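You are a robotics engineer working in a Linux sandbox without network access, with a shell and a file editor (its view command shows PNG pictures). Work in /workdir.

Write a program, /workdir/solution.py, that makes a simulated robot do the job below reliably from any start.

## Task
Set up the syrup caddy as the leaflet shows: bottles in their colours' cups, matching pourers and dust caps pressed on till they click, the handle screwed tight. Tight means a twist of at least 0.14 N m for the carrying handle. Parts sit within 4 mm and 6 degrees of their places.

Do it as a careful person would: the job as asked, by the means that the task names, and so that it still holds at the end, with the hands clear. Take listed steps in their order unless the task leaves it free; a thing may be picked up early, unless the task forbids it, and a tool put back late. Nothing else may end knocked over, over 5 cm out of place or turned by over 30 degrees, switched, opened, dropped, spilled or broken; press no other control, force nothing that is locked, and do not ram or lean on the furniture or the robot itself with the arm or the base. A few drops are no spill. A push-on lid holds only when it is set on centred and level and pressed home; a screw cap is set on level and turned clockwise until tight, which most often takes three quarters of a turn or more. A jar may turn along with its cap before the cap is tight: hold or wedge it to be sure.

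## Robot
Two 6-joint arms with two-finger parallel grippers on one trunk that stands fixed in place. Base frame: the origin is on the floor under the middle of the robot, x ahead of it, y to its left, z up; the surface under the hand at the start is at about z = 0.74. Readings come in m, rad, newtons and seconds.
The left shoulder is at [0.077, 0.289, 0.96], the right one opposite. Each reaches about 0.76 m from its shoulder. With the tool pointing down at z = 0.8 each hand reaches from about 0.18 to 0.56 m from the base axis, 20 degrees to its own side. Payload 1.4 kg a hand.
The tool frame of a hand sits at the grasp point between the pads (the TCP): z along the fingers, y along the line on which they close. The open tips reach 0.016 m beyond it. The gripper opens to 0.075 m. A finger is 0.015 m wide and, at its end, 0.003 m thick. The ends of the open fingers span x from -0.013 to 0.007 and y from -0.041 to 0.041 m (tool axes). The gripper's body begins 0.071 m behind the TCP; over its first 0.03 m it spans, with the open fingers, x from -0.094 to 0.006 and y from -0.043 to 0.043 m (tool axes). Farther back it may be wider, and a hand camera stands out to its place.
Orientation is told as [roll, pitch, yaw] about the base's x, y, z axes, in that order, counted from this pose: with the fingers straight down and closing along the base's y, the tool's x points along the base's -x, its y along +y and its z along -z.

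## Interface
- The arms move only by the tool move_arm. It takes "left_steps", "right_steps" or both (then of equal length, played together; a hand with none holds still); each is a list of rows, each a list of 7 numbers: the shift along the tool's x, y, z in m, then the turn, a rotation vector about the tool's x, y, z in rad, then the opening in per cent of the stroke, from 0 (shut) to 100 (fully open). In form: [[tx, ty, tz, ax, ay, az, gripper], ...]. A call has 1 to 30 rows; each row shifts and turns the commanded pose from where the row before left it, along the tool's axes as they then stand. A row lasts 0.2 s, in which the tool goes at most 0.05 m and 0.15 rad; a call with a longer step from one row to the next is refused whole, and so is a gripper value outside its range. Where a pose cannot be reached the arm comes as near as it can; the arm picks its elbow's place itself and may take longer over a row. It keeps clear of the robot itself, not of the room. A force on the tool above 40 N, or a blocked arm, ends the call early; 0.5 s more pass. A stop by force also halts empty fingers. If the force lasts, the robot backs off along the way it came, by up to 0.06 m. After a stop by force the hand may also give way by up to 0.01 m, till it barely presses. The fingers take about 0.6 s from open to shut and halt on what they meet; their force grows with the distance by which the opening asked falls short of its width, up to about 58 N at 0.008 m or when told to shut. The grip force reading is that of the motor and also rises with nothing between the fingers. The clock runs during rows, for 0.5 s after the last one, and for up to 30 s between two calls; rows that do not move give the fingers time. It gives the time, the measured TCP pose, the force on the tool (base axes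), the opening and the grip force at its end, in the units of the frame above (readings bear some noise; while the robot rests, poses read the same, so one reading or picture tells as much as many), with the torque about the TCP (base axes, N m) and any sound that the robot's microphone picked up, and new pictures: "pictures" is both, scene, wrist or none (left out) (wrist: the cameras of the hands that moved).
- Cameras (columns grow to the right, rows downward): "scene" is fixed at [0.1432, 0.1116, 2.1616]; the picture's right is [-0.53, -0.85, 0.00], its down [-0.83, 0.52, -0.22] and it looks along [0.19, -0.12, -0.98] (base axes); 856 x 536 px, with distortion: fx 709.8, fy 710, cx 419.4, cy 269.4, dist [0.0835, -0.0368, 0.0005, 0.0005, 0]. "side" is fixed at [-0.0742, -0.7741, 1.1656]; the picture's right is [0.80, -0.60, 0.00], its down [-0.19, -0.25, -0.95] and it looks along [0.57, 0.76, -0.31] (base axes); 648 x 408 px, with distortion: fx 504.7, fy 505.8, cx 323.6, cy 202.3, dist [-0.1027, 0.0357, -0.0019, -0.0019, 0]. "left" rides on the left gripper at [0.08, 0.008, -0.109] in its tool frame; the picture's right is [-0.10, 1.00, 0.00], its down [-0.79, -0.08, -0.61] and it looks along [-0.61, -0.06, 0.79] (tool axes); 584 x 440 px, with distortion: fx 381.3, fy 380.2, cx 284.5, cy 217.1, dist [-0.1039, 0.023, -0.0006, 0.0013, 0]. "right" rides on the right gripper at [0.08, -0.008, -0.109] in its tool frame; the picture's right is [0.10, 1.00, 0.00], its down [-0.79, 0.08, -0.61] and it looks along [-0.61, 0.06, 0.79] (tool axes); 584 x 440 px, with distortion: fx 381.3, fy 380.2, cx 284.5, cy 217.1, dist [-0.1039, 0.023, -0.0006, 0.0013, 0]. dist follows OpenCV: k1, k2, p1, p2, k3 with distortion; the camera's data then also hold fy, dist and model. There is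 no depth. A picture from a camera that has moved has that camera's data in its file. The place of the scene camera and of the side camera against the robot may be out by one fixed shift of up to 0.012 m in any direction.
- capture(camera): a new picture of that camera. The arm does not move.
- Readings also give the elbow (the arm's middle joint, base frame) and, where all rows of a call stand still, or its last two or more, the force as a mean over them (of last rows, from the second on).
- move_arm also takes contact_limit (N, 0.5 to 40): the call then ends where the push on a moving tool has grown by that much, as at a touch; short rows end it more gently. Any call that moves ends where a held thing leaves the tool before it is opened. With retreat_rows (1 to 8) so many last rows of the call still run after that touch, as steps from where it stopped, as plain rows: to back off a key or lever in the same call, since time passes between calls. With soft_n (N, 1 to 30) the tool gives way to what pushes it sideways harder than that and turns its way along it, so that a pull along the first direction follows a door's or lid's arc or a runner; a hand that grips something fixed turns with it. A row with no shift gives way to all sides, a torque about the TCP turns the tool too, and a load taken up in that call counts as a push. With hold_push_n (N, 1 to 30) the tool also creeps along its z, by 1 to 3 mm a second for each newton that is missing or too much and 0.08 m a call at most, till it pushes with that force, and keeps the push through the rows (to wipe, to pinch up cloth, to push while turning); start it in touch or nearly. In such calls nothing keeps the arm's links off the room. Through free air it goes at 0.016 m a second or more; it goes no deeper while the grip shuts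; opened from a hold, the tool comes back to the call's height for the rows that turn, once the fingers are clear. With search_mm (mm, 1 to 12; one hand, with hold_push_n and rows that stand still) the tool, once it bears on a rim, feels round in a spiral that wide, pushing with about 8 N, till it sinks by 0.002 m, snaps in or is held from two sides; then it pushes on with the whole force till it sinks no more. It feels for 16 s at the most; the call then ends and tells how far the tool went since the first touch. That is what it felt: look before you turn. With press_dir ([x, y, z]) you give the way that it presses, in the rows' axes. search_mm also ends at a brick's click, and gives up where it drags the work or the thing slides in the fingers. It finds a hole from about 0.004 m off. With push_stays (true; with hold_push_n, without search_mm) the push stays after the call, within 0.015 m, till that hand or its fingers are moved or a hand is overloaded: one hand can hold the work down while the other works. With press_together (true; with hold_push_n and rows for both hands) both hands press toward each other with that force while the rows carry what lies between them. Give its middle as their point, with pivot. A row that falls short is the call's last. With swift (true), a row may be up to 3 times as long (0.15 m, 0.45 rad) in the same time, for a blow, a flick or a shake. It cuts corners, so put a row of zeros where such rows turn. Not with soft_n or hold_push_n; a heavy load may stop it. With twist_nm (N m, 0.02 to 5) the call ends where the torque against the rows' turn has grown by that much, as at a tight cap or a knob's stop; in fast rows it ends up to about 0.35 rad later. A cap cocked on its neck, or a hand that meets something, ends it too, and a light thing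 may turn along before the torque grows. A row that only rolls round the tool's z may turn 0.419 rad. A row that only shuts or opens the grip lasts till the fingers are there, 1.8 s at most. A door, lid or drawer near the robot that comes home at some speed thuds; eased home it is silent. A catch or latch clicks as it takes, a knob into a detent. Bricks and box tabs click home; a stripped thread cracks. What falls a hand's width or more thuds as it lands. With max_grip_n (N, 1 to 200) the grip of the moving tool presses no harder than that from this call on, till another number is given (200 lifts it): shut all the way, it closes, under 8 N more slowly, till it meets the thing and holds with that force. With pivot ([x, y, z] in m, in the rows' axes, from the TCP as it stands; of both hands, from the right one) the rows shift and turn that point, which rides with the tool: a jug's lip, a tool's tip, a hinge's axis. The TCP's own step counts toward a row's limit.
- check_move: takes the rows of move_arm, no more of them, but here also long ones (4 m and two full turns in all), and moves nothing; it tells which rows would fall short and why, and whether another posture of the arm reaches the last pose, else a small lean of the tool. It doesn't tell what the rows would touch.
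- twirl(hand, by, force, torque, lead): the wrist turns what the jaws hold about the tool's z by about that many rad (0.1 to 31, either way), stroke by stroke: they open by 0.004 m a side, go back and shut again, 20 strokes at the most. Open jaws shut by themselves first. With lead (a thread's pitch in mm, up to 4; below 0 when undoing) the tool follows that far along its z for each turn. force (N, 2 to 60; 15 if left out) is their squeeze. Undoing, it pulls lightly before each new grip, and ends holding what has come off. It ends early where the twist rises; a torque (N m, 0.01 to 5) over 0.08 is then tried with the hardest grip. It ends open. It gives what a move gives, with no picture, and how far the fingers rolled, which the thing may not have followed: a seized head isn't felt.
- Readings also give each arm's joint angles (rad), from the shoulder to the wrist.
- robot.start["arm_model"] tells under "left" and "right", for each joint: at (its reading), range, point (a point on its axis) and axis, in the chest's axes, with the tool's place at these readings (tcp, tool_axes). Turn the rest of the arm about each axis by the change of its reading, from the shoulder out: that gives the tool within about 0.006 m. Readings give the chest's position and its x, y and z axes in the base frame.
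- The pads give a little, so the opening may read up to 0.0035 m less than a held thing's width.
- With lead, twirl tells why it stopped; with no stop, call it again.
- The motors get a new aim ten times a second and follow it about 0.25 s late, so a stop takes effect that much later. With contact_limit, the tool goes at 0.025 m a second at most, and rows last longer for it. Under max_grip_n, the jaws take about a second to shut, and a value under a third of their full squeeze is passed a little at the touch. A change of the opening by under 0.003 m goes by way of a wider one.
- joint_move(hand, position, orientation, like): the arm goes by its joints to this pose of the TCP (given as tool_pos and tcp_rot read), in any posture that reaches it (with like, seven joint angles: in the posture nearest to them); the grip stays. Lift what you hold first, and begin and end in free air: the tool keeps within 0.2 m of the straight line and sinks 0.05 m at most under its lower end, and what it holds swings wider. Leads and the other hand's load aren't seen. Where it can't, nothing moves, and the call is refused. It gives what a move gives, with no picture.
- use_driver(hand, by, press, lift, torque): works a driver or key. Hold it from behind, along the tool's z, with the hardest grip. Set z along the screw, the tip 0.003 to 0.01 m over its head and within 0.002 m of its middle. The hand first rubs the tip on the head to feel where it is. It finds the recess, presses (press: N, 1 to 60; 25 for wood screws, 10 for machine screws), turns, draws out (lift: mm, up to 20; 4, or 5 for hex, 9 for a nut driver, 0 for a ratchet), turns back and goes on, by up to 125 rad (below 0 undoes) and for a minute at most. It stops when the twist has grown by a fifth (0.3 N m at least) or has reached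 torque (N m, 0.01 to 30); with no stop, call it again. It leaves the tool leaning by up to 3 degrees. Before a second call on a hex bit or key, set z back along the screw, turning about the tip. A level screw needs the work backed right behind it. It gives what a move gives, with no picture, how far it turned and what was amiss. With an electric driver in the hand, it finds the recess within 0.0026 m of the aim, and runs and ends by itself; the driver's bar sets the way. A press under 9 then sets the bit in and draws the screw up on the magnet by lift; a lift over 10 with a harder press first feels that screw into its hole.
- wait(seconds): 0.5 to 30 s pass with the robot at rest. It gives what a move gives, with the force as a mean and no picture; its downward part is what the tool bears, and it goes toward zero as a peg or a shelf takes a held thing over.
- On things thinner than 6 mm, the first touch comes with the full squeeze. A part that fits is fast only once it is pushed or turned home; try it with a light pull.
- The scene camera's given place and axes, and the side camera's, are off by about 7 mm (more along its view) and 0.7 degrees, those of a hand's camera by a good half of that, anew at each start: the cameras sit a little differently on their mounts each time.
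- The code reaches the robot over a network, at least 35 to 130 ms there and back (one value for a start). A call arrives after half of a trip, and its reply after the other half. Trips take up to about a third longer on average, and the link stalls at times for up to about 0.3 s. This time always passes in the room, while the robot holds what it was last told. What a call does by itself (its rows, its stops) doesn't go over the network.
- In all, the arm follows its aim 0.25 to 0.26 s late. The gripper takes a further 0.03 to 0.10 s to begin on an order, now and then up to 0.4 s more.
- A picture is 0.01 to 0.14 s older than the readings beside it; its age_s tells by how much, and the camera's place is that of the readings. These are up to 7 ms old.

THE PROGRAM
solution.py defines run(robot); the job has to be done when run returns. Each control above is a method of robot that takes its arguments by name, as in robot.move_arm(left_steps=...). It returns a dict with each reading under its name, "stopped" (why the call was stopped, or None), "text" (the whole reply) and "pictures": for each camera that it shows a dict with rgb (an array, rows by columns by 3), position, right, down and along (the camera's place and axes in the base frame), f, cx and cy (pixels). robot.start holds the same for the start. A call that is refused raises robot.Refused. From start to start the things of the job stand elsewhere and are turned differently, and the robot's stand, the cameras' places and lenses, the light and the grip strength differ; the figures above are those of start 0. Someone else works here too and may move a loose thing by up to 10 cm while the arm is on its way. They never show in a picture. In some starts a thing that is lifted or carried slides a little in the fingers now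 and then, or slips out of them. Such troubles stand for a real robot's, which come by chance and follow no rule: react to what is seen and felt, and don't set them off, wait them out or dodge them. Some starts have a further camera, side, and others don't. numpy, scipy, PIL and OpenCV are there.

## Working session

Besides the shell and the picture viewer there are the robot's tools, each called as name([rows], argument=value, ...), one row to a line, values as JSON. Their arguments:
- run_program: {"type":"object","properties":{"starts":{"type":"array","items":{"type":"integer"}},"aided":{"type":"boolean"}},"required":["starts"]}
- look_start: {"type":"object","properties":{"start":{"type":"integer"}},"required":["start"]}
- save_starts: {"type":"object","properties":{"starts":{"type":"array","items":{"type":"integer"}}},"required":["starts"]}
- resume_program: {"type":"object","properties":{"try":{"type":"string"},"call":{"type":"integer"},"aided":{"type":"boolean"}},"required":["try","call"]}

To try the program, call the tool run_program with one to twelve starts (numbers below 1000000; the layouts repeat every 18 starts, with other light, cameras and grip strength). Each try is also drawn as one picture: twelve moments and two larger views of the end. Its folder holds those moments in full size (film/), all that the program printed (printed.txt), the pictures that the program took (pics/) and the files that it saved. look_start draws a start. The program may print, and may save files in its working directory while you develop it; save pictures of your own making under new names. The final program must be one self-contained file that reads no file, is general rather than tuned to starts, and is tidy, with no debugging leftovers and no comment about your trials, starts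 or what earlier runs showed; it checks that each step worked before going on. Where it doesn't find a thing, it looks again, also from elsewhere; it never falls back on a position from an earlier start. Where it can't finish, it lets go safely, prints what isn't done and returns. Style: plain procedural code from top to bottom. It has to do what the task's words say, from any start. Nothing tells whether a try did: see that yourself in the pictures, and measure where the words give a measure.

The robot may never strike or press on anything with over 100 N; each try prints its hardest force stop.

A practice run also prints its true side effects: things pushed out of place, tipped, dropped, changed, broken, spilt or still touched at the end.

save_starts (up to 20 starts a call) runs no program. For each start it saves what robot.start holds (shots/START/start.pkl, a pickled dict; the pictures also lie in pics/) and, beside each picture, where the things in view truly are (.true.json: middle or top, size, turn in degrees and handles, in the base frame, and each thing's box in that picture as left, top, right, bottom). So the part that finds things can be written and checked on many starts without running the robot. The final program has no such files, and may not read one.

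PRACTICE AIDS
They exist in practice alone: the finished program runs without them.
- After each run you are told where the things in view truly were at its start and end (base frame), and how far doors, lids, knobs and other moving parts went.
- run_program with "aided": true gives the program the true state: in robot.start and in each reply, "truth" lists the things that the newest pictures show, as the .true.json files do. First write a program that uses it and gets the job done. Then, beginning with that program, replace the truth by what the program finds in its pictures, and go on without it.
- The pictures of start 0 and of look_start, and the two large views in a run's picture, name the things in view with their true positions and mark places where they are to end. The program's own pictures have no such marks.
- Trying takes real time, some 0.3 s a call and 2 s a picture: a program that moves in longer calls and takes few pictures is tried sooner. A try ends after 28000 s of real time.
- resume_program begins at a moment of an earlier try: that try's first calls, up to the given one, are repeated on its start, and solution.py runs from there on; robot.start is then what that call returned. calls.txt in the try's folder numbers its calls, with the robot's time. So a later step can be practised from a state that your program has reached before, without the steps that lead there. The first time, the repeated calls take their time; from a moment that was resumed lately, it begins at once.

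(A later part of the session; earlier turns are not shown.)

```bash
cd /workdir && wc -l src/*.py && cat build.py && cat src/a_head.py
```

```text
  320 src/a_head.py
  491 src/b_vision.py
  175 src/c_motion.py
  463 src/d_skills.py
   49 src/e_job.py
   90 src/z_dev.py
 1588 total
import sys,glob,re
src=''.join(open(f).read() for f in sorted(glob.glob('/workdir/src/[a-y]_*.py')))
if sys.argv[1:]==['final']:
    src=''.join(l for l in src.splitlines(True) if not l.rstrip().endswith('# dbg'))
else:
    src+=open('/workdir/src/z_dev.py').read()+''.join('\n\n'+open(f).read() for f in sys.argv[1:])
compile(src,'solution.py','exec');open('/workdir/solution.py','w').write(src);print(len(src.splitlines()),'lines')
"""Sets up the syrup caddy in the leaflet's order: bottles, pourers, dust caps, handle.

Every part of the kit is round, so it is described by its profile. One Kalman filter holds the
poses of all parts together with the errors of the arms and the cameras, and each picture refines
it by matching the parts' outlines. Lengths are in m and angles in rad unless told otherwise.
"""
import cv2
import numpy as np
from scipy.ndimage import gaussian_filter1d
from scipy.optimize import linear_sum_assignment
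from scipy.spatial.transform import Rotation

MM = 0.001
DEG = np.pi / 180
UP = np.array([0.0, 0.0, 1.0])
TOOL_DOWN = np.diag([-1.0, 1.0, -1.0])
HANDS = {"left": 1, "right": -1}
TABLE = 0.74
COLOURS = ["red", "green", "yellow", "blue", "purple"]

# Paints that are told by colour: lowest and highest hue (degrees) and least saturation.
PAINTS = {"red": (-20, 15, 0.4), "green": (75, 165, 0.25), "yellow": (36.5, 68, 0.55),
          "blue": (195, 244, 0.3), "purple": (252, 318, 0.22),
          "red syrup": (-22, 17, 0.24), "green syrup": (70, 170, 0.13), "yellow syrup": (35, 68, 0.3),
          "blue syrup": (195, 244, 0.2), "purple syrup": (252, 325, 0.13),
          "wood": (17, 38, 0.3), "knob": (-10, 34, 0.18)}

# Profiles in mm: radius, height and the paint up to the next point. "own" is the part's colour,
# "plain" shows by its contrast alone, and "glass" only hides what is behind it.
SHAPES = {
    "caddy": [[(106, 0, None), (106, 18, None), (104.7, 20.9, "wood"), (102, 22, "wood"), (0, 22, None)],
              [(11.7, 22, None), (11.7, 35.6, "plain"), (5.9, 35.6, None), (4, 33.6, None)]],
    "cup": [[(27.1, 0, "own"), (27.2, 21.2, "own"), (26.9, 21.6, "own"), (24.4, 21.6, "own"),
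             (23.2, 19.6, "own"), (23.2, 0, None)]],
    "bottle": [[(19, 3.6, "own syrup"), (19.7, 83.1, "own syrup"), (0, 83.1, None)],
               [(22.3, 29.1, "own"), (22.3, 32.8, "plain"), (22.3, 59.1, "own"), (22.3, 65.2, None)],
               [(0, 0, "glass"), (22, 0, "glass"), (22, 88, "glass"), (11.2, 108, "glass"),
                (12, 122, "glass"), (9, 122, None)]],
    "pourer": [[(0, 0, "plain"), (5.7, 0, "plain"), (6.1, 3.5, "plain"), (7.9, 6.5, None), (7.9, 19.8, None),
                (12.5, 19.8, "own"), (12.6, 30.4, "own"), (12.2, 31.2, "own"), (8.9, 31.4, "plain"),
                (4.7, 33, "plain"), (2.85, 69.5, "plain"), (0, 70, None)]],
    "cap": [[(0, 0, "own"), (7.9, 0, "own"), (7.7, 22.4, "own"), (5, 24.7, "own"), (0, 25, None)]],
    "handle": [[(0, 0, None), (3.9, 0, None), (3.9, 11.5, None), (5.9, 11.5, None), (5.9, 179, None),
                (9.9, 179, "knob"), (16.5, 182.5, "knob"), (16.5, 206.5, "knob"), (8, 211.5, "knob"), (0, 212, None)]],
    "sleeve": [[(9.4, 25, "plain"), (9.4, 79, "plain"), (7.5, 79, None)]],
    "rack": [],
}
# The room that each part takes up, as cylinders in mm: radius, foot and top.
SOLIDS = {"caddy": [(106, 0, 22), (12, 22, 36)], "cup": [(27.3, 0, 22)],
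          "bottle": [(22.3, 0, 95), (18, 95, 105), (12.5, 105, 122)],
          "pourer": [(9, 0, 20), (12.6, 20, 32), (4.7, 32, 70)], "cap": [(8, 0, 25)],
          "handle": [(6, 0, 178), (17, 178, 212)], "sleeve": [(9.4, 25, 79)], "rack": [],
          "hand": [(66, -100, 16), (48, -300, -100)], "camera": [(28, -28, 12)]}
WEIGHTS = {"bottle": 2.2, "handle": 2.2}
CUP_CIRCLE = 68 * MM
CADDY_RADIUS = 106 * MM
PITCH = 1.25 * MM
RACK_SIZE = np.array([325, 96, 30]) * MM
RACK_PITCH = 52 * MM
RACK_ROWS = {"pourer": 25 * MM, "cap": -25 * MM}
RACK_HEIGHTS = {"pourer": 10 * MM, "cap": 30 * MM, "handle": 5 * MM, "sleeve": 5 * MM}

# A finger's sections in mm, tool axes: z, least x and thickness. Its back lies at x = 7.
FINGER = [(16, 2, 3), (0, -9, 6.5), (-20, -27, 11.5), (-40, -52, 19), (-62, -92, 26)]
FINGERTIP = np.array([4.5, 1.5, 16.3]) * MM
STROKE = 0.075
JOINT_STIFFNESS = np.array([200, 200, 200, 17, 10, 10])

ARM = {}
NODE = {}
FILTER = {}


class Trouble(Exception):
    """A step did not work."""


# ---------------------------------------------------------------- geometry

def unit(v):
    return v / np.maximum(np.linalg.norm(v, axis=-1, keepdims=True), 1e-12)


def turn(vector):
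    return cv2.Rodrigues(np.array(vector, float))[0]


def turn_vector(matrix):
    return Rotation.from_matrix(matrix).as_rotvec()


def squared(axes):
    """The rotation nearest to three rounded axes."""
    return Rotation.from_matrix(np.transpose(axes)).as_matrix()


def heading(angle):
    return np.array([np.cos(angle), np.sin(angle), 0.0])


def frame(place=(0, 0, 0), axes=np.eye(3)):
    pose = np.eye(4)
    pose[:3, :3], pose[:3, 3] = axes, place
    return pose


def inverse(pose):
    return frame(-pose[:3, 3] @ pose[:3, :3], pose[:3, :3].T)


def carry(pose, points):
    return np.asarray(points) @ pose[:3, :3].T + pose[:3, 3]


def raised(pose, height):
    return frame(height * UP) @ pose


def gap(start, end):
    """Shift and turn, in base axes, that lead from one pose to another."""
    return np.r_[end[:3, 3] - start[:3, 3], turn_vector(end[:3, :3] @ start[:3, :3].T)]


def nudged(pose, step):
    return frame(pose[:3, 3] + step[:3], turn(step[3:]) @ pose[:3, :3])


def adjoint(pose):
    """Maps a small motion in a pose's own axes to one about the base's origin."""
    axes = pose[:3, :3]
    return np.block([[axes, np.cross(pose[:3, 3], axes.T).T], [np.zeros((3, 3)), axes]])


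def tool_pose(place, yaw, lean):
    """The tool closing along a level line, its fingers leaning out from straight down."""
    return frame(place, turn(yaw * UP) @ turn([0, -lean, 0]) @ TOOL_DOWN)


def tilt(pose):
    return np.arccos(np.clip(pose[2, 2], -1, 1))


# ---------------------------------------------------------------- the arms' kinematics

def forward(hand, joints):
    """The tool's pose, and how it moves with each joint."""
    arm = ARM[hand]
    axes, shift, points, lines = np.eye(3), np.zeros(3), [], []
    for point, line, angle in zip(arm["points"], arm["lines"], joints - arm["at"]):
        points.append(axes @ point + shift)
        lines.append(axes @ line)
        axes = axes @ turn(line * angle)
        shift = points[-1] - axes @ point
    pose = frame(shift, axes) @ arm["tool"]
    return pose, np.hstack([np.cross(lines, pose[:3, 3] - points), lines]).T


def solve_joints(hand, goal):
    """The joints' readings at a true pose, or None unless it lies well within the arm's reach."""
    joints, weight = ARM[hand]["joints"], np.array([1, 1, 1, 0.3, 0.3, 0.3])
    for _ in range(12):
        pose, moves = forward(hand, joints + ARM[hand]["offsets"])
        miss, moves = gap(pose, goal) * weight, moves * weight[:, None]
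        if np.linalg.norm(miss) < 0.05 * MM:
            return joints
        step = np.linalg.solve(moves.T @ moves + 1e-5 * np.eye(6), moves.T @ miss)
        joints = np.clip(joints + step / max(1, abs(step).max() / 0.5), *ARM[hand]["limits"])
    return None


# ---------------------------------------------------------------- the filter
# A node is a pose relative to its parent, with six error terms: shift and turn in its own axes.

def add_node(name, parent, pose, spread, kind=None, colour=""):
    if name not in NODE:
        size = len(FILTER["cov"])
        FILTER["cov"] = np.pad(FILTER["cov"], (0, 6))
        NODE[name] = {"slot": slice(size, size + 6), "kind": kind, "colour": colour}
    NODE[name].update(parent=parent, pose=pose)
    slot = NODE[name]["slot"]
    FILTER["cov"][slot, :] = FILTER["cov"][:, slot] = 0
    loosen(name, spread)


def spread_of(level=0.0, height=0.0, lean=0.0, spin=0.0):
    """Standard deviations of a node from mm and degrees."""
    return np.array([level * MM, level * MM, height * MM, lean * DEG, lean * DEG, spin * DEG])


def loosen(name, spread, about=None):
    """Makes a node less certain, in its own axes or in those of another pose."""
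    ways = np.diag(spread) if about is None else adjoint(inverse(pose_of(name)) @ about) * spread
    slot = NODE[name]["slot"]
    FILTER["cov"][slot, slot] += ways @ ways.T


def pose_of(name):
    if name is None:
        return np.eye(4)
    above = ARM[name]["flange"] if name in ARM else pose_of(NODE[name]["parent"])
    return above @ NODE[name]["pose"]


def place_of(name):
    return pose_of(name)[:3, 3]


def lineage(name):
    return [] if name is None else [name] + lineage(NODE[name]["parent"])


def things():
    return [name for name in NODE if NODE[name]["kind"]]


def riders(bearer):
    """The things that move with a hand or with a thing, that one included."""
    return [name for name in things() if bearer in lineage(name)]


def motion_of(name):
    """How a node moves in the base frame with each of the filter's error terms."""
    moves = np.zeros((6, len(FILTER["cov"])))
    for link in lineage(name):
        moves[:, NODE[link]["slot"]] = adjoint(pose_of(link))
        if link in ARM:
            moves[:, NODE[link + " joints"]["slot"]] = ARM[link]["moves"]
    return moves


def place_flange(hand):
    """Where the hand is by its readings and the joints' estimated offsets."""
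    arm = ARM[hand]
    pose, moves = forward(hand, arm["joints"] + arm["offsets"])
    arm["flange"] = pose @ inverse(forward(hand, arm["joints"])[0]) @ arm["read"]
    arm["moves"] = adjoint(frame(pose[:3, 3])) @ moves


def correct(step):
    for node in NODE.values():
        part = step[node["slot"]]
        node["pose"] = node["pose"] @ frame(part[:3], turn(part[3:]))
    for hand, arm in ARM.items():
        arm["offsets"] = arm["offsets"] + step[NODE[hand + " joints"]["slot"]]
        place_flange(hand)


def attach(name, parent):
    """From now on the node rides with another parent."""
    pose, node = pose_of(name), NODE[name]
    change = np.eye(len(FILTER["cov"]))
    change[node["slot"]] = adjoint(inverse(pose)) @ (motion_of(name) - motion_of(parent))
    FILTER["cov"] = change @ FILTER["cov"] @ change.T
    node.update(parent=parent, pose=inverse(pose_of(parent)) @ pose)


def weigh_in(information, pull, done):
    """One pass of the iterated update. Gives the whole correction and the covariance after it."""
    cov = FILTER["cov"]
    cov = np.linalg.solve(np.eye(len(cov)) + cov @ information, cov)
    total = cov @ (pull + information @ done)
    correct(total - done)
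    return total, (cov + cov.T) / 2


def tell(rates, misses, spread):
    """Tells the filter how far some linear functions of its error terms are off."""
    rates = np.array(rates) / spread
    FILTER["cov"] = weigh_in(rates.T @ rates, rates.T @ misses / spread, np.zeros(rates.shape[1]))[1]


def take_readings(reply):
    """Keeps a reply's readings. What the offsets leave unexplained fades as an arm moves."""
    for hand, arm in ARM.items():
        joints = np.array(reply[hand + "_joint angles"])[arm["used"]]
        way = np.linalg.norm(joints - arm["joints"])
        axes = Rotation.from_euler("xyz", reply[hand + "_tcp_rot"]).as_matrix() @ TOOL_DOWN
        arm.update(joints=joints, read=frame(reply[hand + "_tool_pos"], axes),
                   opening=reply[hand + "_opening"], torque=np.array(reply[hand + "_torque"]),
                   force=np.array(reply.get(hand + "_mean force", reply[hand + "_ft_force"])))
        place_flange(hand)
        if way > 0.004:
            node, kept = NODE[hand], np.exp(-0.01 - way / 1.5)
            node["pose"] = nudged(np.eye(4), kept * gap(np.eye(4), node["pose"]))
            FILTER["cov"][node["slot"], :] *= kept
            FILTER["cov"][:, node["slot"]] *= kept
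            loosen(hand, spread_of(1, 1, 0.25, 0.25) * np.sqrt(1 - kept ** 2))


def begin(start):
    """Sets up the arms' models and the filter."""
    for table in (ARM, NODE, FILTER):
        table.clear()
    FILTER["cov"] = np.zeros((0, 0))
    chest = frame(start["chest position"], squared(start["chest axes"]))
    for hand in HANDS:
        model = start["arm_model"][hand]
        low, high = np.array(model["range"]).T
        used = high > low
        low, high = low[used] + 0.08, high[used] - 0.08
        low[2] = max(low[2], 0.55)
        ARM[hand] = {"used": used, "limits": (low, high), "at": np.array(model["at"])[used],
                     "points": carry(chest, model["point"])[used],
                     "lines": unit(np.array(model["axis"])[used] @ chest[:3, :3].T),
                     "tool": chest @ frame(model["tcp"], squared(model["tool_axes"])),
                     "joints": np.array(start[hand + "_joint angles"])[used],
                     "offsets": np.zeros(6), "grip": STROKE}
    take_readings(start)
    add_node("scene camera", None, camera_pose(start["pictures"]["scene"]), spread_of(11, 15, 0.7, 0.7))
    for hand, arm in ARM.items():
        arm["aim"] = arm["read"]
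        mount = inverse(arm["read"]) @ camera_pose(start["pictures"][hand])
        add_node(hand + " joints", None, np.eye(4), np.full(6, 0.04))
        add_node(hand, None, np.eye(4), spread_of(1, 1, 0.25, 0.25))
        add_node(hand + " camera", hand, mount, spread_of(3, 6, 0.4, 0.4))
        # The joints' offsets turn the tool by degrees but shift it by millimetres only.
        shifts, slot = forward(hand, arm["joints"])[1][:3] / (8 * MM), NODE[hand + " joints"]["slot"]
        FILTER["cov"][slot, slot] = np.linalg.inv(np.eye(6) / 0.04 ** 2 + shifts.T @ shifts)
```

```bash
cd /workdir && cat src/b_vision.py
```

```text
# ---------------------------------------------------------------- pictures

def camera_pose(picture):
    return frame(picture["position"], squared([picture["right"], picture["down"], picture["along"]]))


def make_view(camera, picture):
    """A picture with its colour cast taken out, and its lens."""
    rgb = picture["rgb"].astype(np.float32)
    some = rgb[::4, ::4].reshape(-1, 3)
    top = some.max(1)
    grey = some[(top > np.median(top)) & (top < 250) & (some.min(1) > 0.65 * top)]
    if len(grey) > 50:
        rgb /= np.median(grey / grey.mean(1, keepdims=True), 0)
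    return {"camera": camera + " camera", "rgb": rgb, "maps": {},
            "hsv": cv2.cvtColor(cv2.GaussianBlur(rgb, (0, 0), 0.7), cv2.COLOR_RGB2HSV),
            "focal": np.array([picture["f"], picture.get("fy", picture["f"])]),
            "middle": np.array([picture["cx"], picture["cy"]]),
            "lens": np.array(picture.get("dist", np.zeros(5)), float)}


def paint_map(view, paint):
    """For each pixel, from 0 to 1, how much it looks like this paint."""
    if paint not in view["maps"]:
        low, high, least = PAINTS[paint]
        hue, saturation, value = cv2.split(view["hsv"])
        inside = (high - low) / 2 - abs((hue - (high + low) / 2 + 180) % 360 - 180)
        view["maps"][paint] = (np.clip(0.5 + inside / 6, 0, 1) * np.clip(0.5 + (saturation - least) / 0.2, 0, 1)
                               * np.clip((value * saturation - 4) / 8, 0, 1)).astype(np.float32)
    return view["maps"][paint]


def project(view, points):
    seen = carry(inverse(pose_of(view["camera"])), points)
    depth = np.maximum(seen[..., 2], 0.01)
    x, y = seen[..., 0] / depth, seen[..., 1] / depth
    k1, k2, p1, p2, k3 = view["lens"]
    r = np.minimum(x * x + y * y, 1.5)
    k = 1 + r * (k1 + r * (k2 + r * k3)) + 2 * np.clip(p1 * y + p2 * x, -0.1, 0.1)
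    return np.stack([x * k + p2 * r, y * k + p1 * r], -1) * view["focal"] + view["middle"]


def pixel_rates(view, points):
    """For each point, the 2 x 3 change of its pixel with its place."""
    steps = project(view, points[:, None] + 0.01 * MM * np.eye(3)) - project(view, points)[:, None]
    return steps.transpose(0, 2, 1) / (0.01 * MM)


def sample(image, pixels):
    """The image's values at a table (rows by columns by 2) of pixels; zero outside of it."""
    pixels = np.clip(pixels, -10, 5000).astype(np.float32)
    return cv2.remap(image, pixels[..., 0], pixels[..., 1], cv2.INTER_LINEAR)


def hand_pieces(hand, opening):
    """The hand as convex pieces of eight corners each, in tool axes."""
    def box(xs, ys, zs):
        return np.array([[x, y, z] for z in zs for y in ys for x in xs]) * MM

    pieces = []
    for side in (-1, 1):
        inner = side * opening / MM / 2
        sections = [box([front, 7], [inner, inner + side * thick], [z]) for z, front, thick in FINGER]
        pieces += [np.vstack(pair) for pair in zip(sections, sections[1:])]
    half = max(43, opening / MM / 2 + 26)
    pieces += [box([-94, 8], [-half, half], [-75, -64]), box([-94, 8], [-43, 43], [-98, -75]),
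               box([-76, -12], [-31, 31], [-230, -98])]
    lens = NODE[hand + " camera"]["pose"][:3, 3]
    return pieces + [box([-95, 0], [-6, 6], [-20, 0]) + lens, box([-12, 22], [-14, 14], [-24, 12]) + lens]


def open_sight(view):
    """1 where neither the robot nor the picture's border is in the way."""
    height, width = view["rgb"].shape[:2]
    free = np.zeros((height, width), np.uint8)
    free[2:-2, 2:-2] = 1
    eye = inverse(pose_of(view["camera"]))
    for hand, arm in ARM.items():
        pieces = [carry(pose_of(hand), piece) for piece in hand_pieces(hand, arm["opening"])]
        if view["camera"] == hand + " camera":
            pieces = pieces[:-2]
        for piece in pieces:
            if carry(eye, piece)[:, 2].max() > 0.02:
                corners = np.clip(project(view, piece), -9000, 9000).round().astype(np.int32)
                cv2.fillConvexPoly(free, cv2.convexHull(corners), 0)
    return cv2.erode(free, np.ones((5, 5), np.uint8)).astype(np.float32)


# ---------------------------------------------------------------- outlines

def profile_edges(profile, eye, spacing):
    """Where a turned profile shows an edge from the eye's place.

    Gives runs of radius, height, angle, the edge's direction (out, up, round), the direction
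    away from its paint (out, up) and that paint.
    """
    corners = np.array([point[:2] for point in profile]) * MM
    paints = [None] + [point[2] for point in profile[:-1]] + [None]
    along = np.vstack([[0, 0], unit(np.diff(corners, axis=0)), [0, 0]])
    away, bearing = np.hypot(eye[0], eye[1]), np.arctan2(eye[1], eye[0])
    runs = []
    for k, (radius, height) in enumerate(corners):
        (out0, up0), (out1, up1) = along[k], along[k + 1]
        if radius > 0:
            angles = np.linspace(-np.pi, np.pi, int(max(10, 2 * np.pi * radius / spacing)), endpoint=False)
            before = up0 * (away * np.cos(angles) - radius) - out0 * (eye[2] - height) > 0
            after = up1 * (away * np.cos(angles) - radius) - out1 * (eye[2] - height) > 0
            bulges = out0 * up1 - up0 * out1 >= 0
            for mine, other, side in ((before, after, 0), (after, before, 1)):
                paint = paints[k + side]
                border = paint != "plain" and paints[k + 1 - side] == "plain"
                shown = angles[mine & np.where(other, border, bulges)] + bearing
                runs.append((radius, height, shown, (0, 0, 1), along[k + side] * (1 - 2 * side), paint))
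        if up1 > 0.2:
            grazing = (radius + out1 * (eye[2] - height) / up1) / max(away, MM)
            count = int(np.linalg.norm(corners[k + 1] - corners[k]) / spacing)
            if abs(grazing) < 1 and count:
                line = corners[k] + np.outer((np.arange(count) + 0.5) / count, corners[k + 1] - corners[k])
                for side in (-1, 1):
                    shown = np.full(count, bearing + side * np.arccos(grazing))
                    runs.append((line[:, 0], line[:, 1], shown, (out1, up1, 0), (up1, -out1), paints[k + 1]))
    return [run for run in runs if len(run[2]) and run[5] not in (None, "glass")]


def blocked(profile, eye, points):
    """Which points a turned profile hides from the eye, all in the profile's own frame."""
    corners = np.array([point[:2] for point in profile]) * MM
    rays = points - eye
    a, b, c = (rays[:, :2] ** 2).sum(1), rays[:, :2] @ eye[:2], eye[:2] @ eye[:2]
    near = np.flatnonzero(c - b * b / np.maximum(a, 1e-12) < corners[:, 0].max() ** 2)
    a, b, rise = a[near, None], b[near, None], rays[near, 2:]
    (radius, height), (out, up) = corners[:-1].T, np.diff(corners, axis=0).T
    wide = up * radius + out * (eye[2] - height)
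    qa, qb, qc = up ** 2 * a - (out * rise) ** 2 + 1e-30, up ** 2 * b - wide * out * rise, up ** 2 * c - wide ** 2
    square = qb * qb - qa * qc
    end = 1 - MM / np.linalg.norm(rays[near], axis=1, keepdims=True)
    hidden = np.zeros(len(points), bool)
    for sign in (-1, 1):
        t = np.clip((-qb + sign * np.sqrt(np.maximum(square, 0))) / qa, -1, 2)
        reach = np.sqrt(np.maximum(a * t * t + 2 * b * t + c, 0))
        share = ((reach - radius) * out + (eye[2] + t * rise - height) * up) / (out ** 2 + up ** 2)
        hidden[near] |= ((square > -1e-9 * qb * qb) & (t > 0) & (t < end) & (share >= 0) & (share <= 1)).any(1)
    return hidden


def in_sight(view, points, owners):
    """Which points of some things are in the picture with nothing in front of them."""
    camera, free, owners = pose_of(view["camera"]), open_sight(view), np.broadcast_to(owners, len(points))
    cell = np.clip(project(view, points).round().astype(int), 0, np.array(free.shape[::-1]) - 1)
    shown = (free[cell[:, 1], cell[:, 0]] > 0) & ((points - camera[:3, 3]) @ camera[:3, 2] > 0.04)
    for name in things():
        back = inverse(pose_of(name))
        for profile in SHAPES[NODE[name]["kind"]]:
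            tried = shown & ((owners != name) | (profile[0][2] != "glass"))
            shown[tried] = ~blocked(profile, carry(back, camera[:3, 3]), carry(back, points[tried]))
        if NODE[name]["parent"] in ("rack", "sleeve"):
            shown &= (owners != name) | (points[:, 2] > TABLE + RACK_SIZE[2] - MM)
    return shown


def outlines(view, names=None):
    """The edge points of the things that should show in a view, as a table of columns."""
    camera = pose_of(view["camera"])
    parts = [(np.zeros((0, 3)),) * 3 + (np.zeros(0, str),) * 2]
    for name in names or things():
        pose, node = pose_of(name), NODE[name]
        eye = carry(inverse(pose), camera[:3, 3])
        for profile in SHAPES[node["kind"]]:
            distance = np.linalg.norm(eye - UP * np.clip(eye[2], 0, profile[-1][1] * MM))
            for radius, height, angles, along, away, paint in profile_edges(profile, eye, 4 * distance / view["focal"][0]):
                out = np.c_[np.cos(angles), np.sin(angles)] @ pose[:3, :2].T
                about = np.c_[-np.sin(angles), np.cos(angles)] @ pose[:3, :2].T
                axis = pose[:3, 2]
                parts.append((pose[:3, 3] + (out.T * radius).T + np.outer(height, axis),
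                              along[0] * out + along[1] * axis + along[2] * about, away[0] * out + away[1] * axis,
                              np.full(len(out), paint.replace("own", node["colour"])), np.full(len(out), name)))
    point, along, away, paint, owner = (np.concatenate(column) for column in zip(*parts))
    shown = in_sight(view, point, owner)
    rates = pixel_rates(view, point[shown])
    normal = unit(np.einsum("nij,nj->ni", rates, along[shown])) @ [[0, 1], [-1, 0]]
    normal *= np.sign(np.einsum("ni,nij,nj->n", normal, rates, away[shown]))[:, None]
    pull = np.einsum("ni,nij->nj", normal, rates)
    return {"pixel": project(view, point[shown]), "normal": normal, "paint": paint[shown], "owner": owner[shown],
            "point": point[shown], "rate": np.hstack([pull, np.cross(point[shown], pull)]),
            "coloured": np.isin(paint[shown], list(PAINTS))}


def find_edges(view, edges, reach):
    """How far along its normal each edge point's match lies, and whether it has one."""
    steps = np.arange(-reach - 4, reach + 4.1, 0.5)
    lines = edges["pixel"][:, None] + edges["normal"][:, None] * steps[:, None]
    change = 2 * np.linalg.norm(gaussian_filter1d(sample(view["rgb"], lines), 1.2, axis=1, order=1), axis=2)
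    strength = change / 20
    for paint in set(edges["paint"]) & set(PAINTS):
        mine = edges["paint"] == paint
        strength[mine] = -7.5 * gaussian_filter1d(sample(paint_map(view, paint), lines[mine]), 3, axis=1, order=1)
    each = np.arange(len(lines))
    rough = np.argmax(strength * np.exp(-0.5 * (steps / reach) ** 2) * (abs(steps) <= reach), 1)
    best = np.argmax(change * np.exp(-0.5 * ((steps - steps[rough, None]) / 2) ** 4), 1).clip(1, len(steps) - 2)
    low, peak, high = (change[each, best + k] for k in (-1, 0, 1))
    fine = np.clip(0.25 * (low - high) / np.minimum(low - 2 * peak + high, -1e-6), -0.5, 0.5)
    return steps[best] + fine, strength[each, rough] > 0.35


def find_shift(view, edges, chosen, spread):
    """The shift in the picture that best lays some coloured outlines on their paints."""
    stride = max(2.0, spread / 8)
    steps = np.arange(-np.ceil(3 * spread / stride), np.ceil(3 * spread / stride) + 1) * stride
    shifts = np.stack(np.meshgrid(steps, steps), -1).reshape(-1, 1, 2)
    chosen = np.flatnonzero(chosen)
    chosen, score = chosen[::1 + len(chosen) // 400], 0
    for paint in set(edges["paint"][chosen]):
        mine = chosen[edges["paint"][chosen] == paint]
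        soft = cv2.GaussianBlur(paint_map(view, paint), (0, 0), stride)
        for side in (-1, 1):
            probes = edges["pixel"][mine] + side * 1.5 * stride * edges["normal"][mine]
            score = score - side * sample(soft, probes + shifts).sum(1) / len(chosen)
    return shifts[np.argmax(score - 0.01 * (shifts[:, 0] ** 2).sum(1) / spread ** 2), 0]


def evidence(view, edges, misses, weights):
    """What the edges' misses tell about the filter's error terms.

    Each thing's outline may be a little shifted or swollen as a whole without that counting.
    """
    size, camera = len(FILTER["cov"]), motion_of(view["camera"])
    information, pull = np.zeros((size, size)), np.zeros(size)
    for name in set(edges["owner"][weights > 0]):
        mine = edges["owner"] == name
        table = np.c_[edges["rate"][mine], misses[mine], edges["normal"][mine], np.ones(mine.sum())]
        sums = table.T @ (table * weights[mine, None])
        sums = sums[:7, :7] - sums[:7, 7:] @ np.linalg.solve(sums[7:, 7:] + np.eye(3) / 0.35 ** 2, sums[7:, :7])
        moves = motion_of(name) - camera
        information += moves.T @ sums[:6, :6] @ moves
        pull += moves.T @ sums[:6, 6]
    return information, pull


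def pixel_spread(view, edges, cov):
    """How unsure each edge point's place in the picture is."""
    spread, camera = np.zeros(len(edges["owner"])), motion_of(view["camera"])
    for name in set(edges["owner"]):
        mine, moves = edges["owner"] == name, motion_of(name) - camera
        spread[mine] = np.sqrt(abs((edges["rate"][mine] @ (moves @ cov @ moves.T) * edges["rate"][mine]).sum(1)))
    return spread


def match(view):
    """Refines the filter with a view. Gives, for each thing in sight, the share of its outline found."""
    done, cov, support = np.zeros(len(FILTER["cov"])), FILTER["cov"], {}
    for together in (True, False):
        edges = outlines(view)
        spread = pixel_spread(view, edges, cov)
        bearer = {name: [link for link in lineage(name) if link not in ARM][-1] for name in things()}
        held = np.array([lineage(name)[-1] in ARM for name in edges["owner"]], bool)
        groups = held if together else np.array([bearer[name] for name in edges["owner"]])
        misses, weights = np.zeros(len(spread)), np.zeros(len(spread))
        for group in set(groups[edges["coloured"]]):
            mine = (groups == group) & edges["coloured"]
            doubt = np.percentile(spread[mine], 50 if together else 90)
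            if mine.sum() > 10 and (doubt > 3 or done.any()):
                misses[mine] = edges["normal"][mine] @ find_shift(view, edges, mine, np.clip(doubt, 3, 45))
                weights[mine] = 1 / mine.sum() / (9 if together else 2)
        if weights.any():
            done, cov = weigh_in(*evidence(view, edges, misses, weights), done)
    for reach in (9, 6, 4, 2.5, 2.5):
        edges = outlines(view)
        if not len(edges["owner"]):
            break
        misses, found = find_edges(view, edges, reach)
        found &= edges["coloured"] | (reach < 5)
        weights = found / (1 + (3 * misses / reach) ** 2) / (reach / 2.5) ** 2
        refracted = np.char.endswith(edges["paint"], "syrup")
        weights[refracted] *= 0.03
        support = {}
        for name in set(edges["owner"]):
            mine = edges["owner"] == name
            told = mine & edges["coloured"] & ~refracted
            told = told if told.sum() >= 8 else mine
            if told.sum() >= 8:
                support[name] = np.mean((found & (abs(misses) < 0.6 * reach))[told])
            if support.get(name, 0) < 0.3 and reach < 5:
                weights[mine] = 0
        done, cov = weigh_in(*evidence(view, edges, misses, weights), done)
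    FILTER["cov"] = cov
    return support


def find_slide(view, name):
    """Moves a held part down its axis to where the edges across that axis fit best."""
    held, slides, scores = NODE[name]["pose"], np.arange(-3, 26, 1.5) * MM, []
    for slide in slides:
        NODE[name]["pose"] = held @ frame(-slide * UP)
        edges = outlines(view, [name])
        weights = (unit(edges["rate"][:, :3]) @ pose_of(name)[:3, 2]) ** 2 * np.isin(edges["paint"], COLOURS + ["knob"])
        misses, found = find_edges(view, edges, 5) if weights.any() else (0, 0)
        scores.append(np.sum(weights * found / (1 + (misses / 2) ** 2)) / (weights.sum() + 2) - 3 * abs(slide))
    note("   slide", round(slides[np.argmax(scores)] * 1e3, 1), "".join(str(int(np.clip(x * 10, 0, 9))) for x in scores))  # dbg
    NODE[name]["pose"] = held @ frame(-slides[np.argmax(scores)] * (max(scores) > 0.2) * UP)


def match_rod(view, empty=None):
    """Refines the filter with the two edges of the handle's rod. Tells whether they were clear.

    A view from the same place without the rod, if given, takes the background out.
    """
    pose, eye = pose_of("handle"), place_of(view["camera"])
    heights = np.arange(15, 170, 3) * MM
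    axis, aside = carry(pose, np.outer(heights, UP)), unit(np.cross(pose[:3, 3] - eye, pose[:3, 2]))
    step, radius = 0.2 * MM, SHAPES["handle"][0][3][0] * MM
    shown = in_sight(view, axis + (radius + MM) * aside, "handle") & in_sight(view, axis - (radius + MM) * aside, "handle")
    if shown.sum() < 12:
        return False
    heights, axis = heights[shown], axis[shown]
    strip = sample(view["rgb"] - (0 if empty is None else empty["rgb"] * np.median(view["rgb"] / (empty["rgb"] + 1e-3))),
                   project(view, axis[:, None] + np.arange(-200, 201)[:, None] * step * aside))
    change = np.linalg.norm(gaussian_filter1d(gaussian_filter1d(strip, 2, axis=1, order=1), 0.7, axis=0), axis=2)
    change = change / (change + 6)
    ends = np.stack(np.meshgrid(np.arange(-130, 131), np.arange(-90, 91)), -1).reshape(-1, 2)
    share = (heights - heights[0]) / np.ptp(heights)
    middles = 200 + ends @ [1 - share, share]
    scores = [change[np.arange(len(axis)), (middles + side * radius / step).round().astype(int)].mean(1) for side in (-1, 1)]
    score = np.sqrt(scores[0] * scores[1])
    best = np.argmax(score)
    rival = score[abs(ends - ends[best]).min(1) * step > 2 * MM].max()
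    note("rod", view["camera"], (ends[best] * step * 1e3).round(1), (heights[[0, -1]] * 1e3).round(), round(score[best], 2), round(rival, 2))  # dbg
    if score[best] < 1.15 * rival + 0.02:
        return False
    moves = motion_of("handle") - motion_of(view["camera"])
    tell([np.r_[aside, np.cross(point, aside)] @ moves for point in axis[[0, -1]]], ends[best] * step, 0.25 * MM)
    return True


def match_fingertips(view, hand):
    """Finds where a hand's camera sits from the two fingertips. Tells whether they were clear."""
    pose = pose_of(hand)
    tips = carry(pose, [(FINGERTIP + [0, ARM[hand]["opening"] / 2, 0]) * [1, side, 1] for side in (-1, 1)])
    expected, seen = project(view, tips), []
    for pixel, ahead in zip(expected, unit(pixel_rates(view, tips) @ pose[:3, 2])):
        left, top = (pixel - 35).astype(int)
        patch = view["rgb"][top:top + 70, left:left + 70].max(2)
        patch = cv2.resize(patch, None, fx=4, fy=4, interpolation=cv2.INTER_CUBIC)
        dark, light = np.percentile(patch, [2, 60])
        count, labels, stats, _ = cv2.connectedComponentsWithStats((patch < (dark + light) / 2).astype(np.uint8))
        if count < 2 or dark > 0.65 * light:
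            return False
        finger = (np.argwhere(labels == 1 + np.argmax(stats[1:, 4]))[:, ::-1] + 0.5) / 4 - 0.5 + [left, top]
        seen.append(finger[finger @ ahead > (finger @ ahead).max() - 3].mean(0))
    span, wanted = seen[1] - seen[0], expected[1] - expected[0]
    if unit(span) @ unit(wanted) < np.cos(1.5 * DEG) or abs(np.linalg.norm(span) / np.linalg.norm(wanted) - 1) > 0.14:
        return False
    done = np.zeros(len(FILTER["cov"]))
    for _ in range(3):
        pull = pixel_rates(view, tips).reshape(4, 3)
        rates = np.hstack([pull, np.cross(tips.repeat(2, 0), pull)]) @ (motion_of(hand) - motion_of(view["camera"]))
        misses = (seen - project(view, tips)).ravel()
        done, cov = weigh_in(rates.T @ rates / 0.6 ** 2, rates.T @ misses / 0.6 ** 2, done)
        tips, pose = carry(pose_of(hand) @ inverse(pose), tips), pose_of(hand)
    FILTER["cov"] = cov
    return True


# ---------------------------------------------------------------- searching the table

GRID_STEP = 3 * MM
GRID = np.stack(np.meshgrid(np.arange(0.2, 0.86, GRID_STEP), np.arange(-0.68, 0.68, GRID_STEP), TABLE,
                            indexing="ij"), -1)[:, :, 0]
# What shows of a part from above: its paint, and a ring's radius and height in mm.
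MARKS = {"cup": ("own", 25, 18), "bottle": ("own syrup", 15, 75), "pourer": ("own", 11, 28), "cap": ("own", 5, 16)}


def plan_view(view, paints, height):
    """Where on the grid over the table any of some paints shows at a height."""
    pixels = project(view, GRID + height * UP)
    return cv2.blur(np.max([sample(paint_map(view, paint), pixels) for paint in paints], 0), (2, 2), anchor=(0, 0))


def find_pattern(layers, yaws, allowed=1):
    """The pose on the table at which layers of (plan view, weight, points) score best, and that score."""
    best = (-np.inf, None)
    for yaw in yaws:
        score = np.zeros(GRID.shape[:2], np.float32)
        for plan, weight, points in layers:
            padded = np.pad(plan * np.float32(weight / len(points)), 70)
            for row, column, _ in (np.array(points) @ turn(yaw * UP).T / GRID_STEP + 70).astype(int):
                score += padded[row:row + score.shape[0], column:column + score.shape[1]]
        score = score * allowed
        cell = np.unravel_index(np.argmax(score), score.shape)
        if score[cell] > best[0]:
            best = (score[cell], frame(GRID[cell], turn(yaw * UP)))
    return best[1], best[0]


def circle(radius, count, middle=(0, 0, 0)):
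    return [middle + radius * heading(2 * np.pi * k / count) for k in range(count)]


def tell_colours(view, patches):
    """Gives each of five patches of points its own colour, and how plain the least plain one was."""
    scores = np.array([sample(paint_map(view, colour), project(view, np.array(patches))).mean(1) for colour in COLOURS]).T
    places, colours = linear_sum_assignment(-scores)
    return [COLOURS[k] for k in colours], scores[places, colours].min()


def find_caddy(view):
    cups = circle(CUP_CIRCLE, 5)
    rings = [circle(25 * MM, 10, cup) for cup in cups]
    coloured = plan_view(view, COLOURS, 40 * MM)
    pose, score = find_pattern([(coloured, 1, np.vstack(rings)), (coloured, -0.5, circle(15 * MM, 5)),
                                (plan_view(view, ["wood"], 22 * MM), 0.5, circle(-85 * MM, 5))],
                               np.arange(0, 72, 3) * DEG)
    colours, plain = tell_colours(view, [carry(raised(pose, 40 * MM), ring) for ring in rings])
    note("caddy", round(score, 2), colours, round(plain, 2))  # dbg
    if score < 0.8 or plain < 0.3:
        return False
    add_node("caddy", None, pose, spread_of(15, 0, 0, 4), "caddy")
    for cup, colour in zip(cups, colours):
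        add_node(colour + " cup", "caddy", frame(cup + 22 * MM * UP), spread_of(), "cup", colour)
    return True


def rack_slot(kind, column):
    return np.array([(column - 2.5) * RACK_PITCH, RACK_ROWS.get(kind, RACK_ROWS["pourer"]), RACK_HEIGHTS[kind]])


def rack_layers(view):
    """The rack as a pattern: wood inside of its rim and none outside."""
    def rim(margin):
        long, wide, _ = RACK_SIZE / 2 + margin
        return ([[x, side * wide, 0] for x in np.linspace(-0.14, 0.14, 6) for side in (-1, 1)]
                + [[side * long, y, 0] for y in (-0.03, 0, 0.03) for side in (-1, 1)])

    wood = plan_view(view, ["wood"], RACK_SIZE[2])
    return [(wood, 1, rim(-8 * MM)), (wood, -1, rim(12 * MM))]


def find_rack(view):
    slots = [rack_slot(kind, column) for kind in RACK_ROWS for column in range(5)]
    pose, score = find_pattern([(plan_view(view, COLOURS, 40 * MM), 1, slots)] + rack_layers(view), np.arange(0, 360, 2) * DEG)
    rows = {kind: tell_colours(view, [carry(raised(pose, height - RACK_HEIGHTS[kind]), circle(radius, 12, rack_slot(kind, column)))
                                      for column in range(5)])
            for kind, radius, height in (("pourer", 11 * MM, 38 * MM), ("cap", 5 * MM, 46 * MM))}
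    note("rack", round(score, 2), rows)  # dbg
    if score < 0.9 or min(plain for _, plain in rows.values()) < 0.0:
        return False
    add_node("rack", None, pose, spread_of(15, 0, 0, 3), "rack")
    for kind, (colours, _) in rows.items():
        for column, colour in enumerate(colours):
            add_node(f"{colour} {kind}", "rack", frame(rack_slot(kind, column)), spread_of(0.7, 0, 0.2), kind, colour)
    add_node("sleeve", "rack", frame(rack_slot("sleeve", 5.09)), spread_of(1), "sleeve")
    add_node("handle", "sleeve", np.eye(4), spread_of(0.5, 0.5, 1), "handle")
    return True


def find_bottle(view, colour):
    allowed = np.linalg.norm(GRID - place_of("caddy"), axis=2) > CADDY_RADIUS + 10 * MM
    top, foot = plan_view(view, [colour + " syrup"], 80 * MM), plan_view(view, [colour + " syrup"], 18 * MM)
    pose, score = find_pattern([(top, 1, circle(13 * MM, 8) + circle(5 * MM, 4)), (foot, 0.25, circle(10 * MM, 6)),
                                (top, -1, circle(36 * MM, 12))], [0], allowed)
    note("bottle", colour, round(score, 2), pose[:2, 3].round(3))  # dbg
    if score > 0.6:
        add_node(colour + " bottle", None, pose, spread_of(12), "bottle", colour)
    return score > 0.6


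def find_again(view, bearer):
    """Looks for the caddy or the rack near its last place, by the parts that are on it now."""
    last, layers = pose_of(bearer), []
    marked = [name for name in riders(bearer) if NODE[name]["kind"] in MARKS]
    for name in marked:
        paint, radius, height = MARKS[NODE[name]["kind"]]
        middle = carry(inverse(last) @ pose_of(name), height * MM * UP)
        layers.append((plan_view(view, [paint.replace("own", NODE[name]["colour"])], middle[2]),
                       1 / max(5, len(marked)), circle(radius * MM, 8, middle)))
    last_yaw = np.arctan2(last[1, 0], last[0, 0])
    pose, score = find_pattern(layers + (rack_layers(view) if bearer == "rack" else []),
                               last_yaw + np.arange(-60, 61, 2) * DEG, np.linalg.norm(GRID - last[:3, 3], axis=2) < 0.25)
    note("again", bearer, round(score, 2), (gap(last, pose) * 1e3).round())  # dbg
    if score > 0.5:
        add_node(bearer, None, pose, spread_of(8, 0, 0, 3))
    return score > 0.5


def find(view, name):
    if name.endswith("bottle"):
        return "caddy" in NODE and find_bottle(view, name.split()[0])
    if name in NODE:
        return find_again(view, name)
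    return find_caddy(view) if name == "caddy" else find_rack(view)
```

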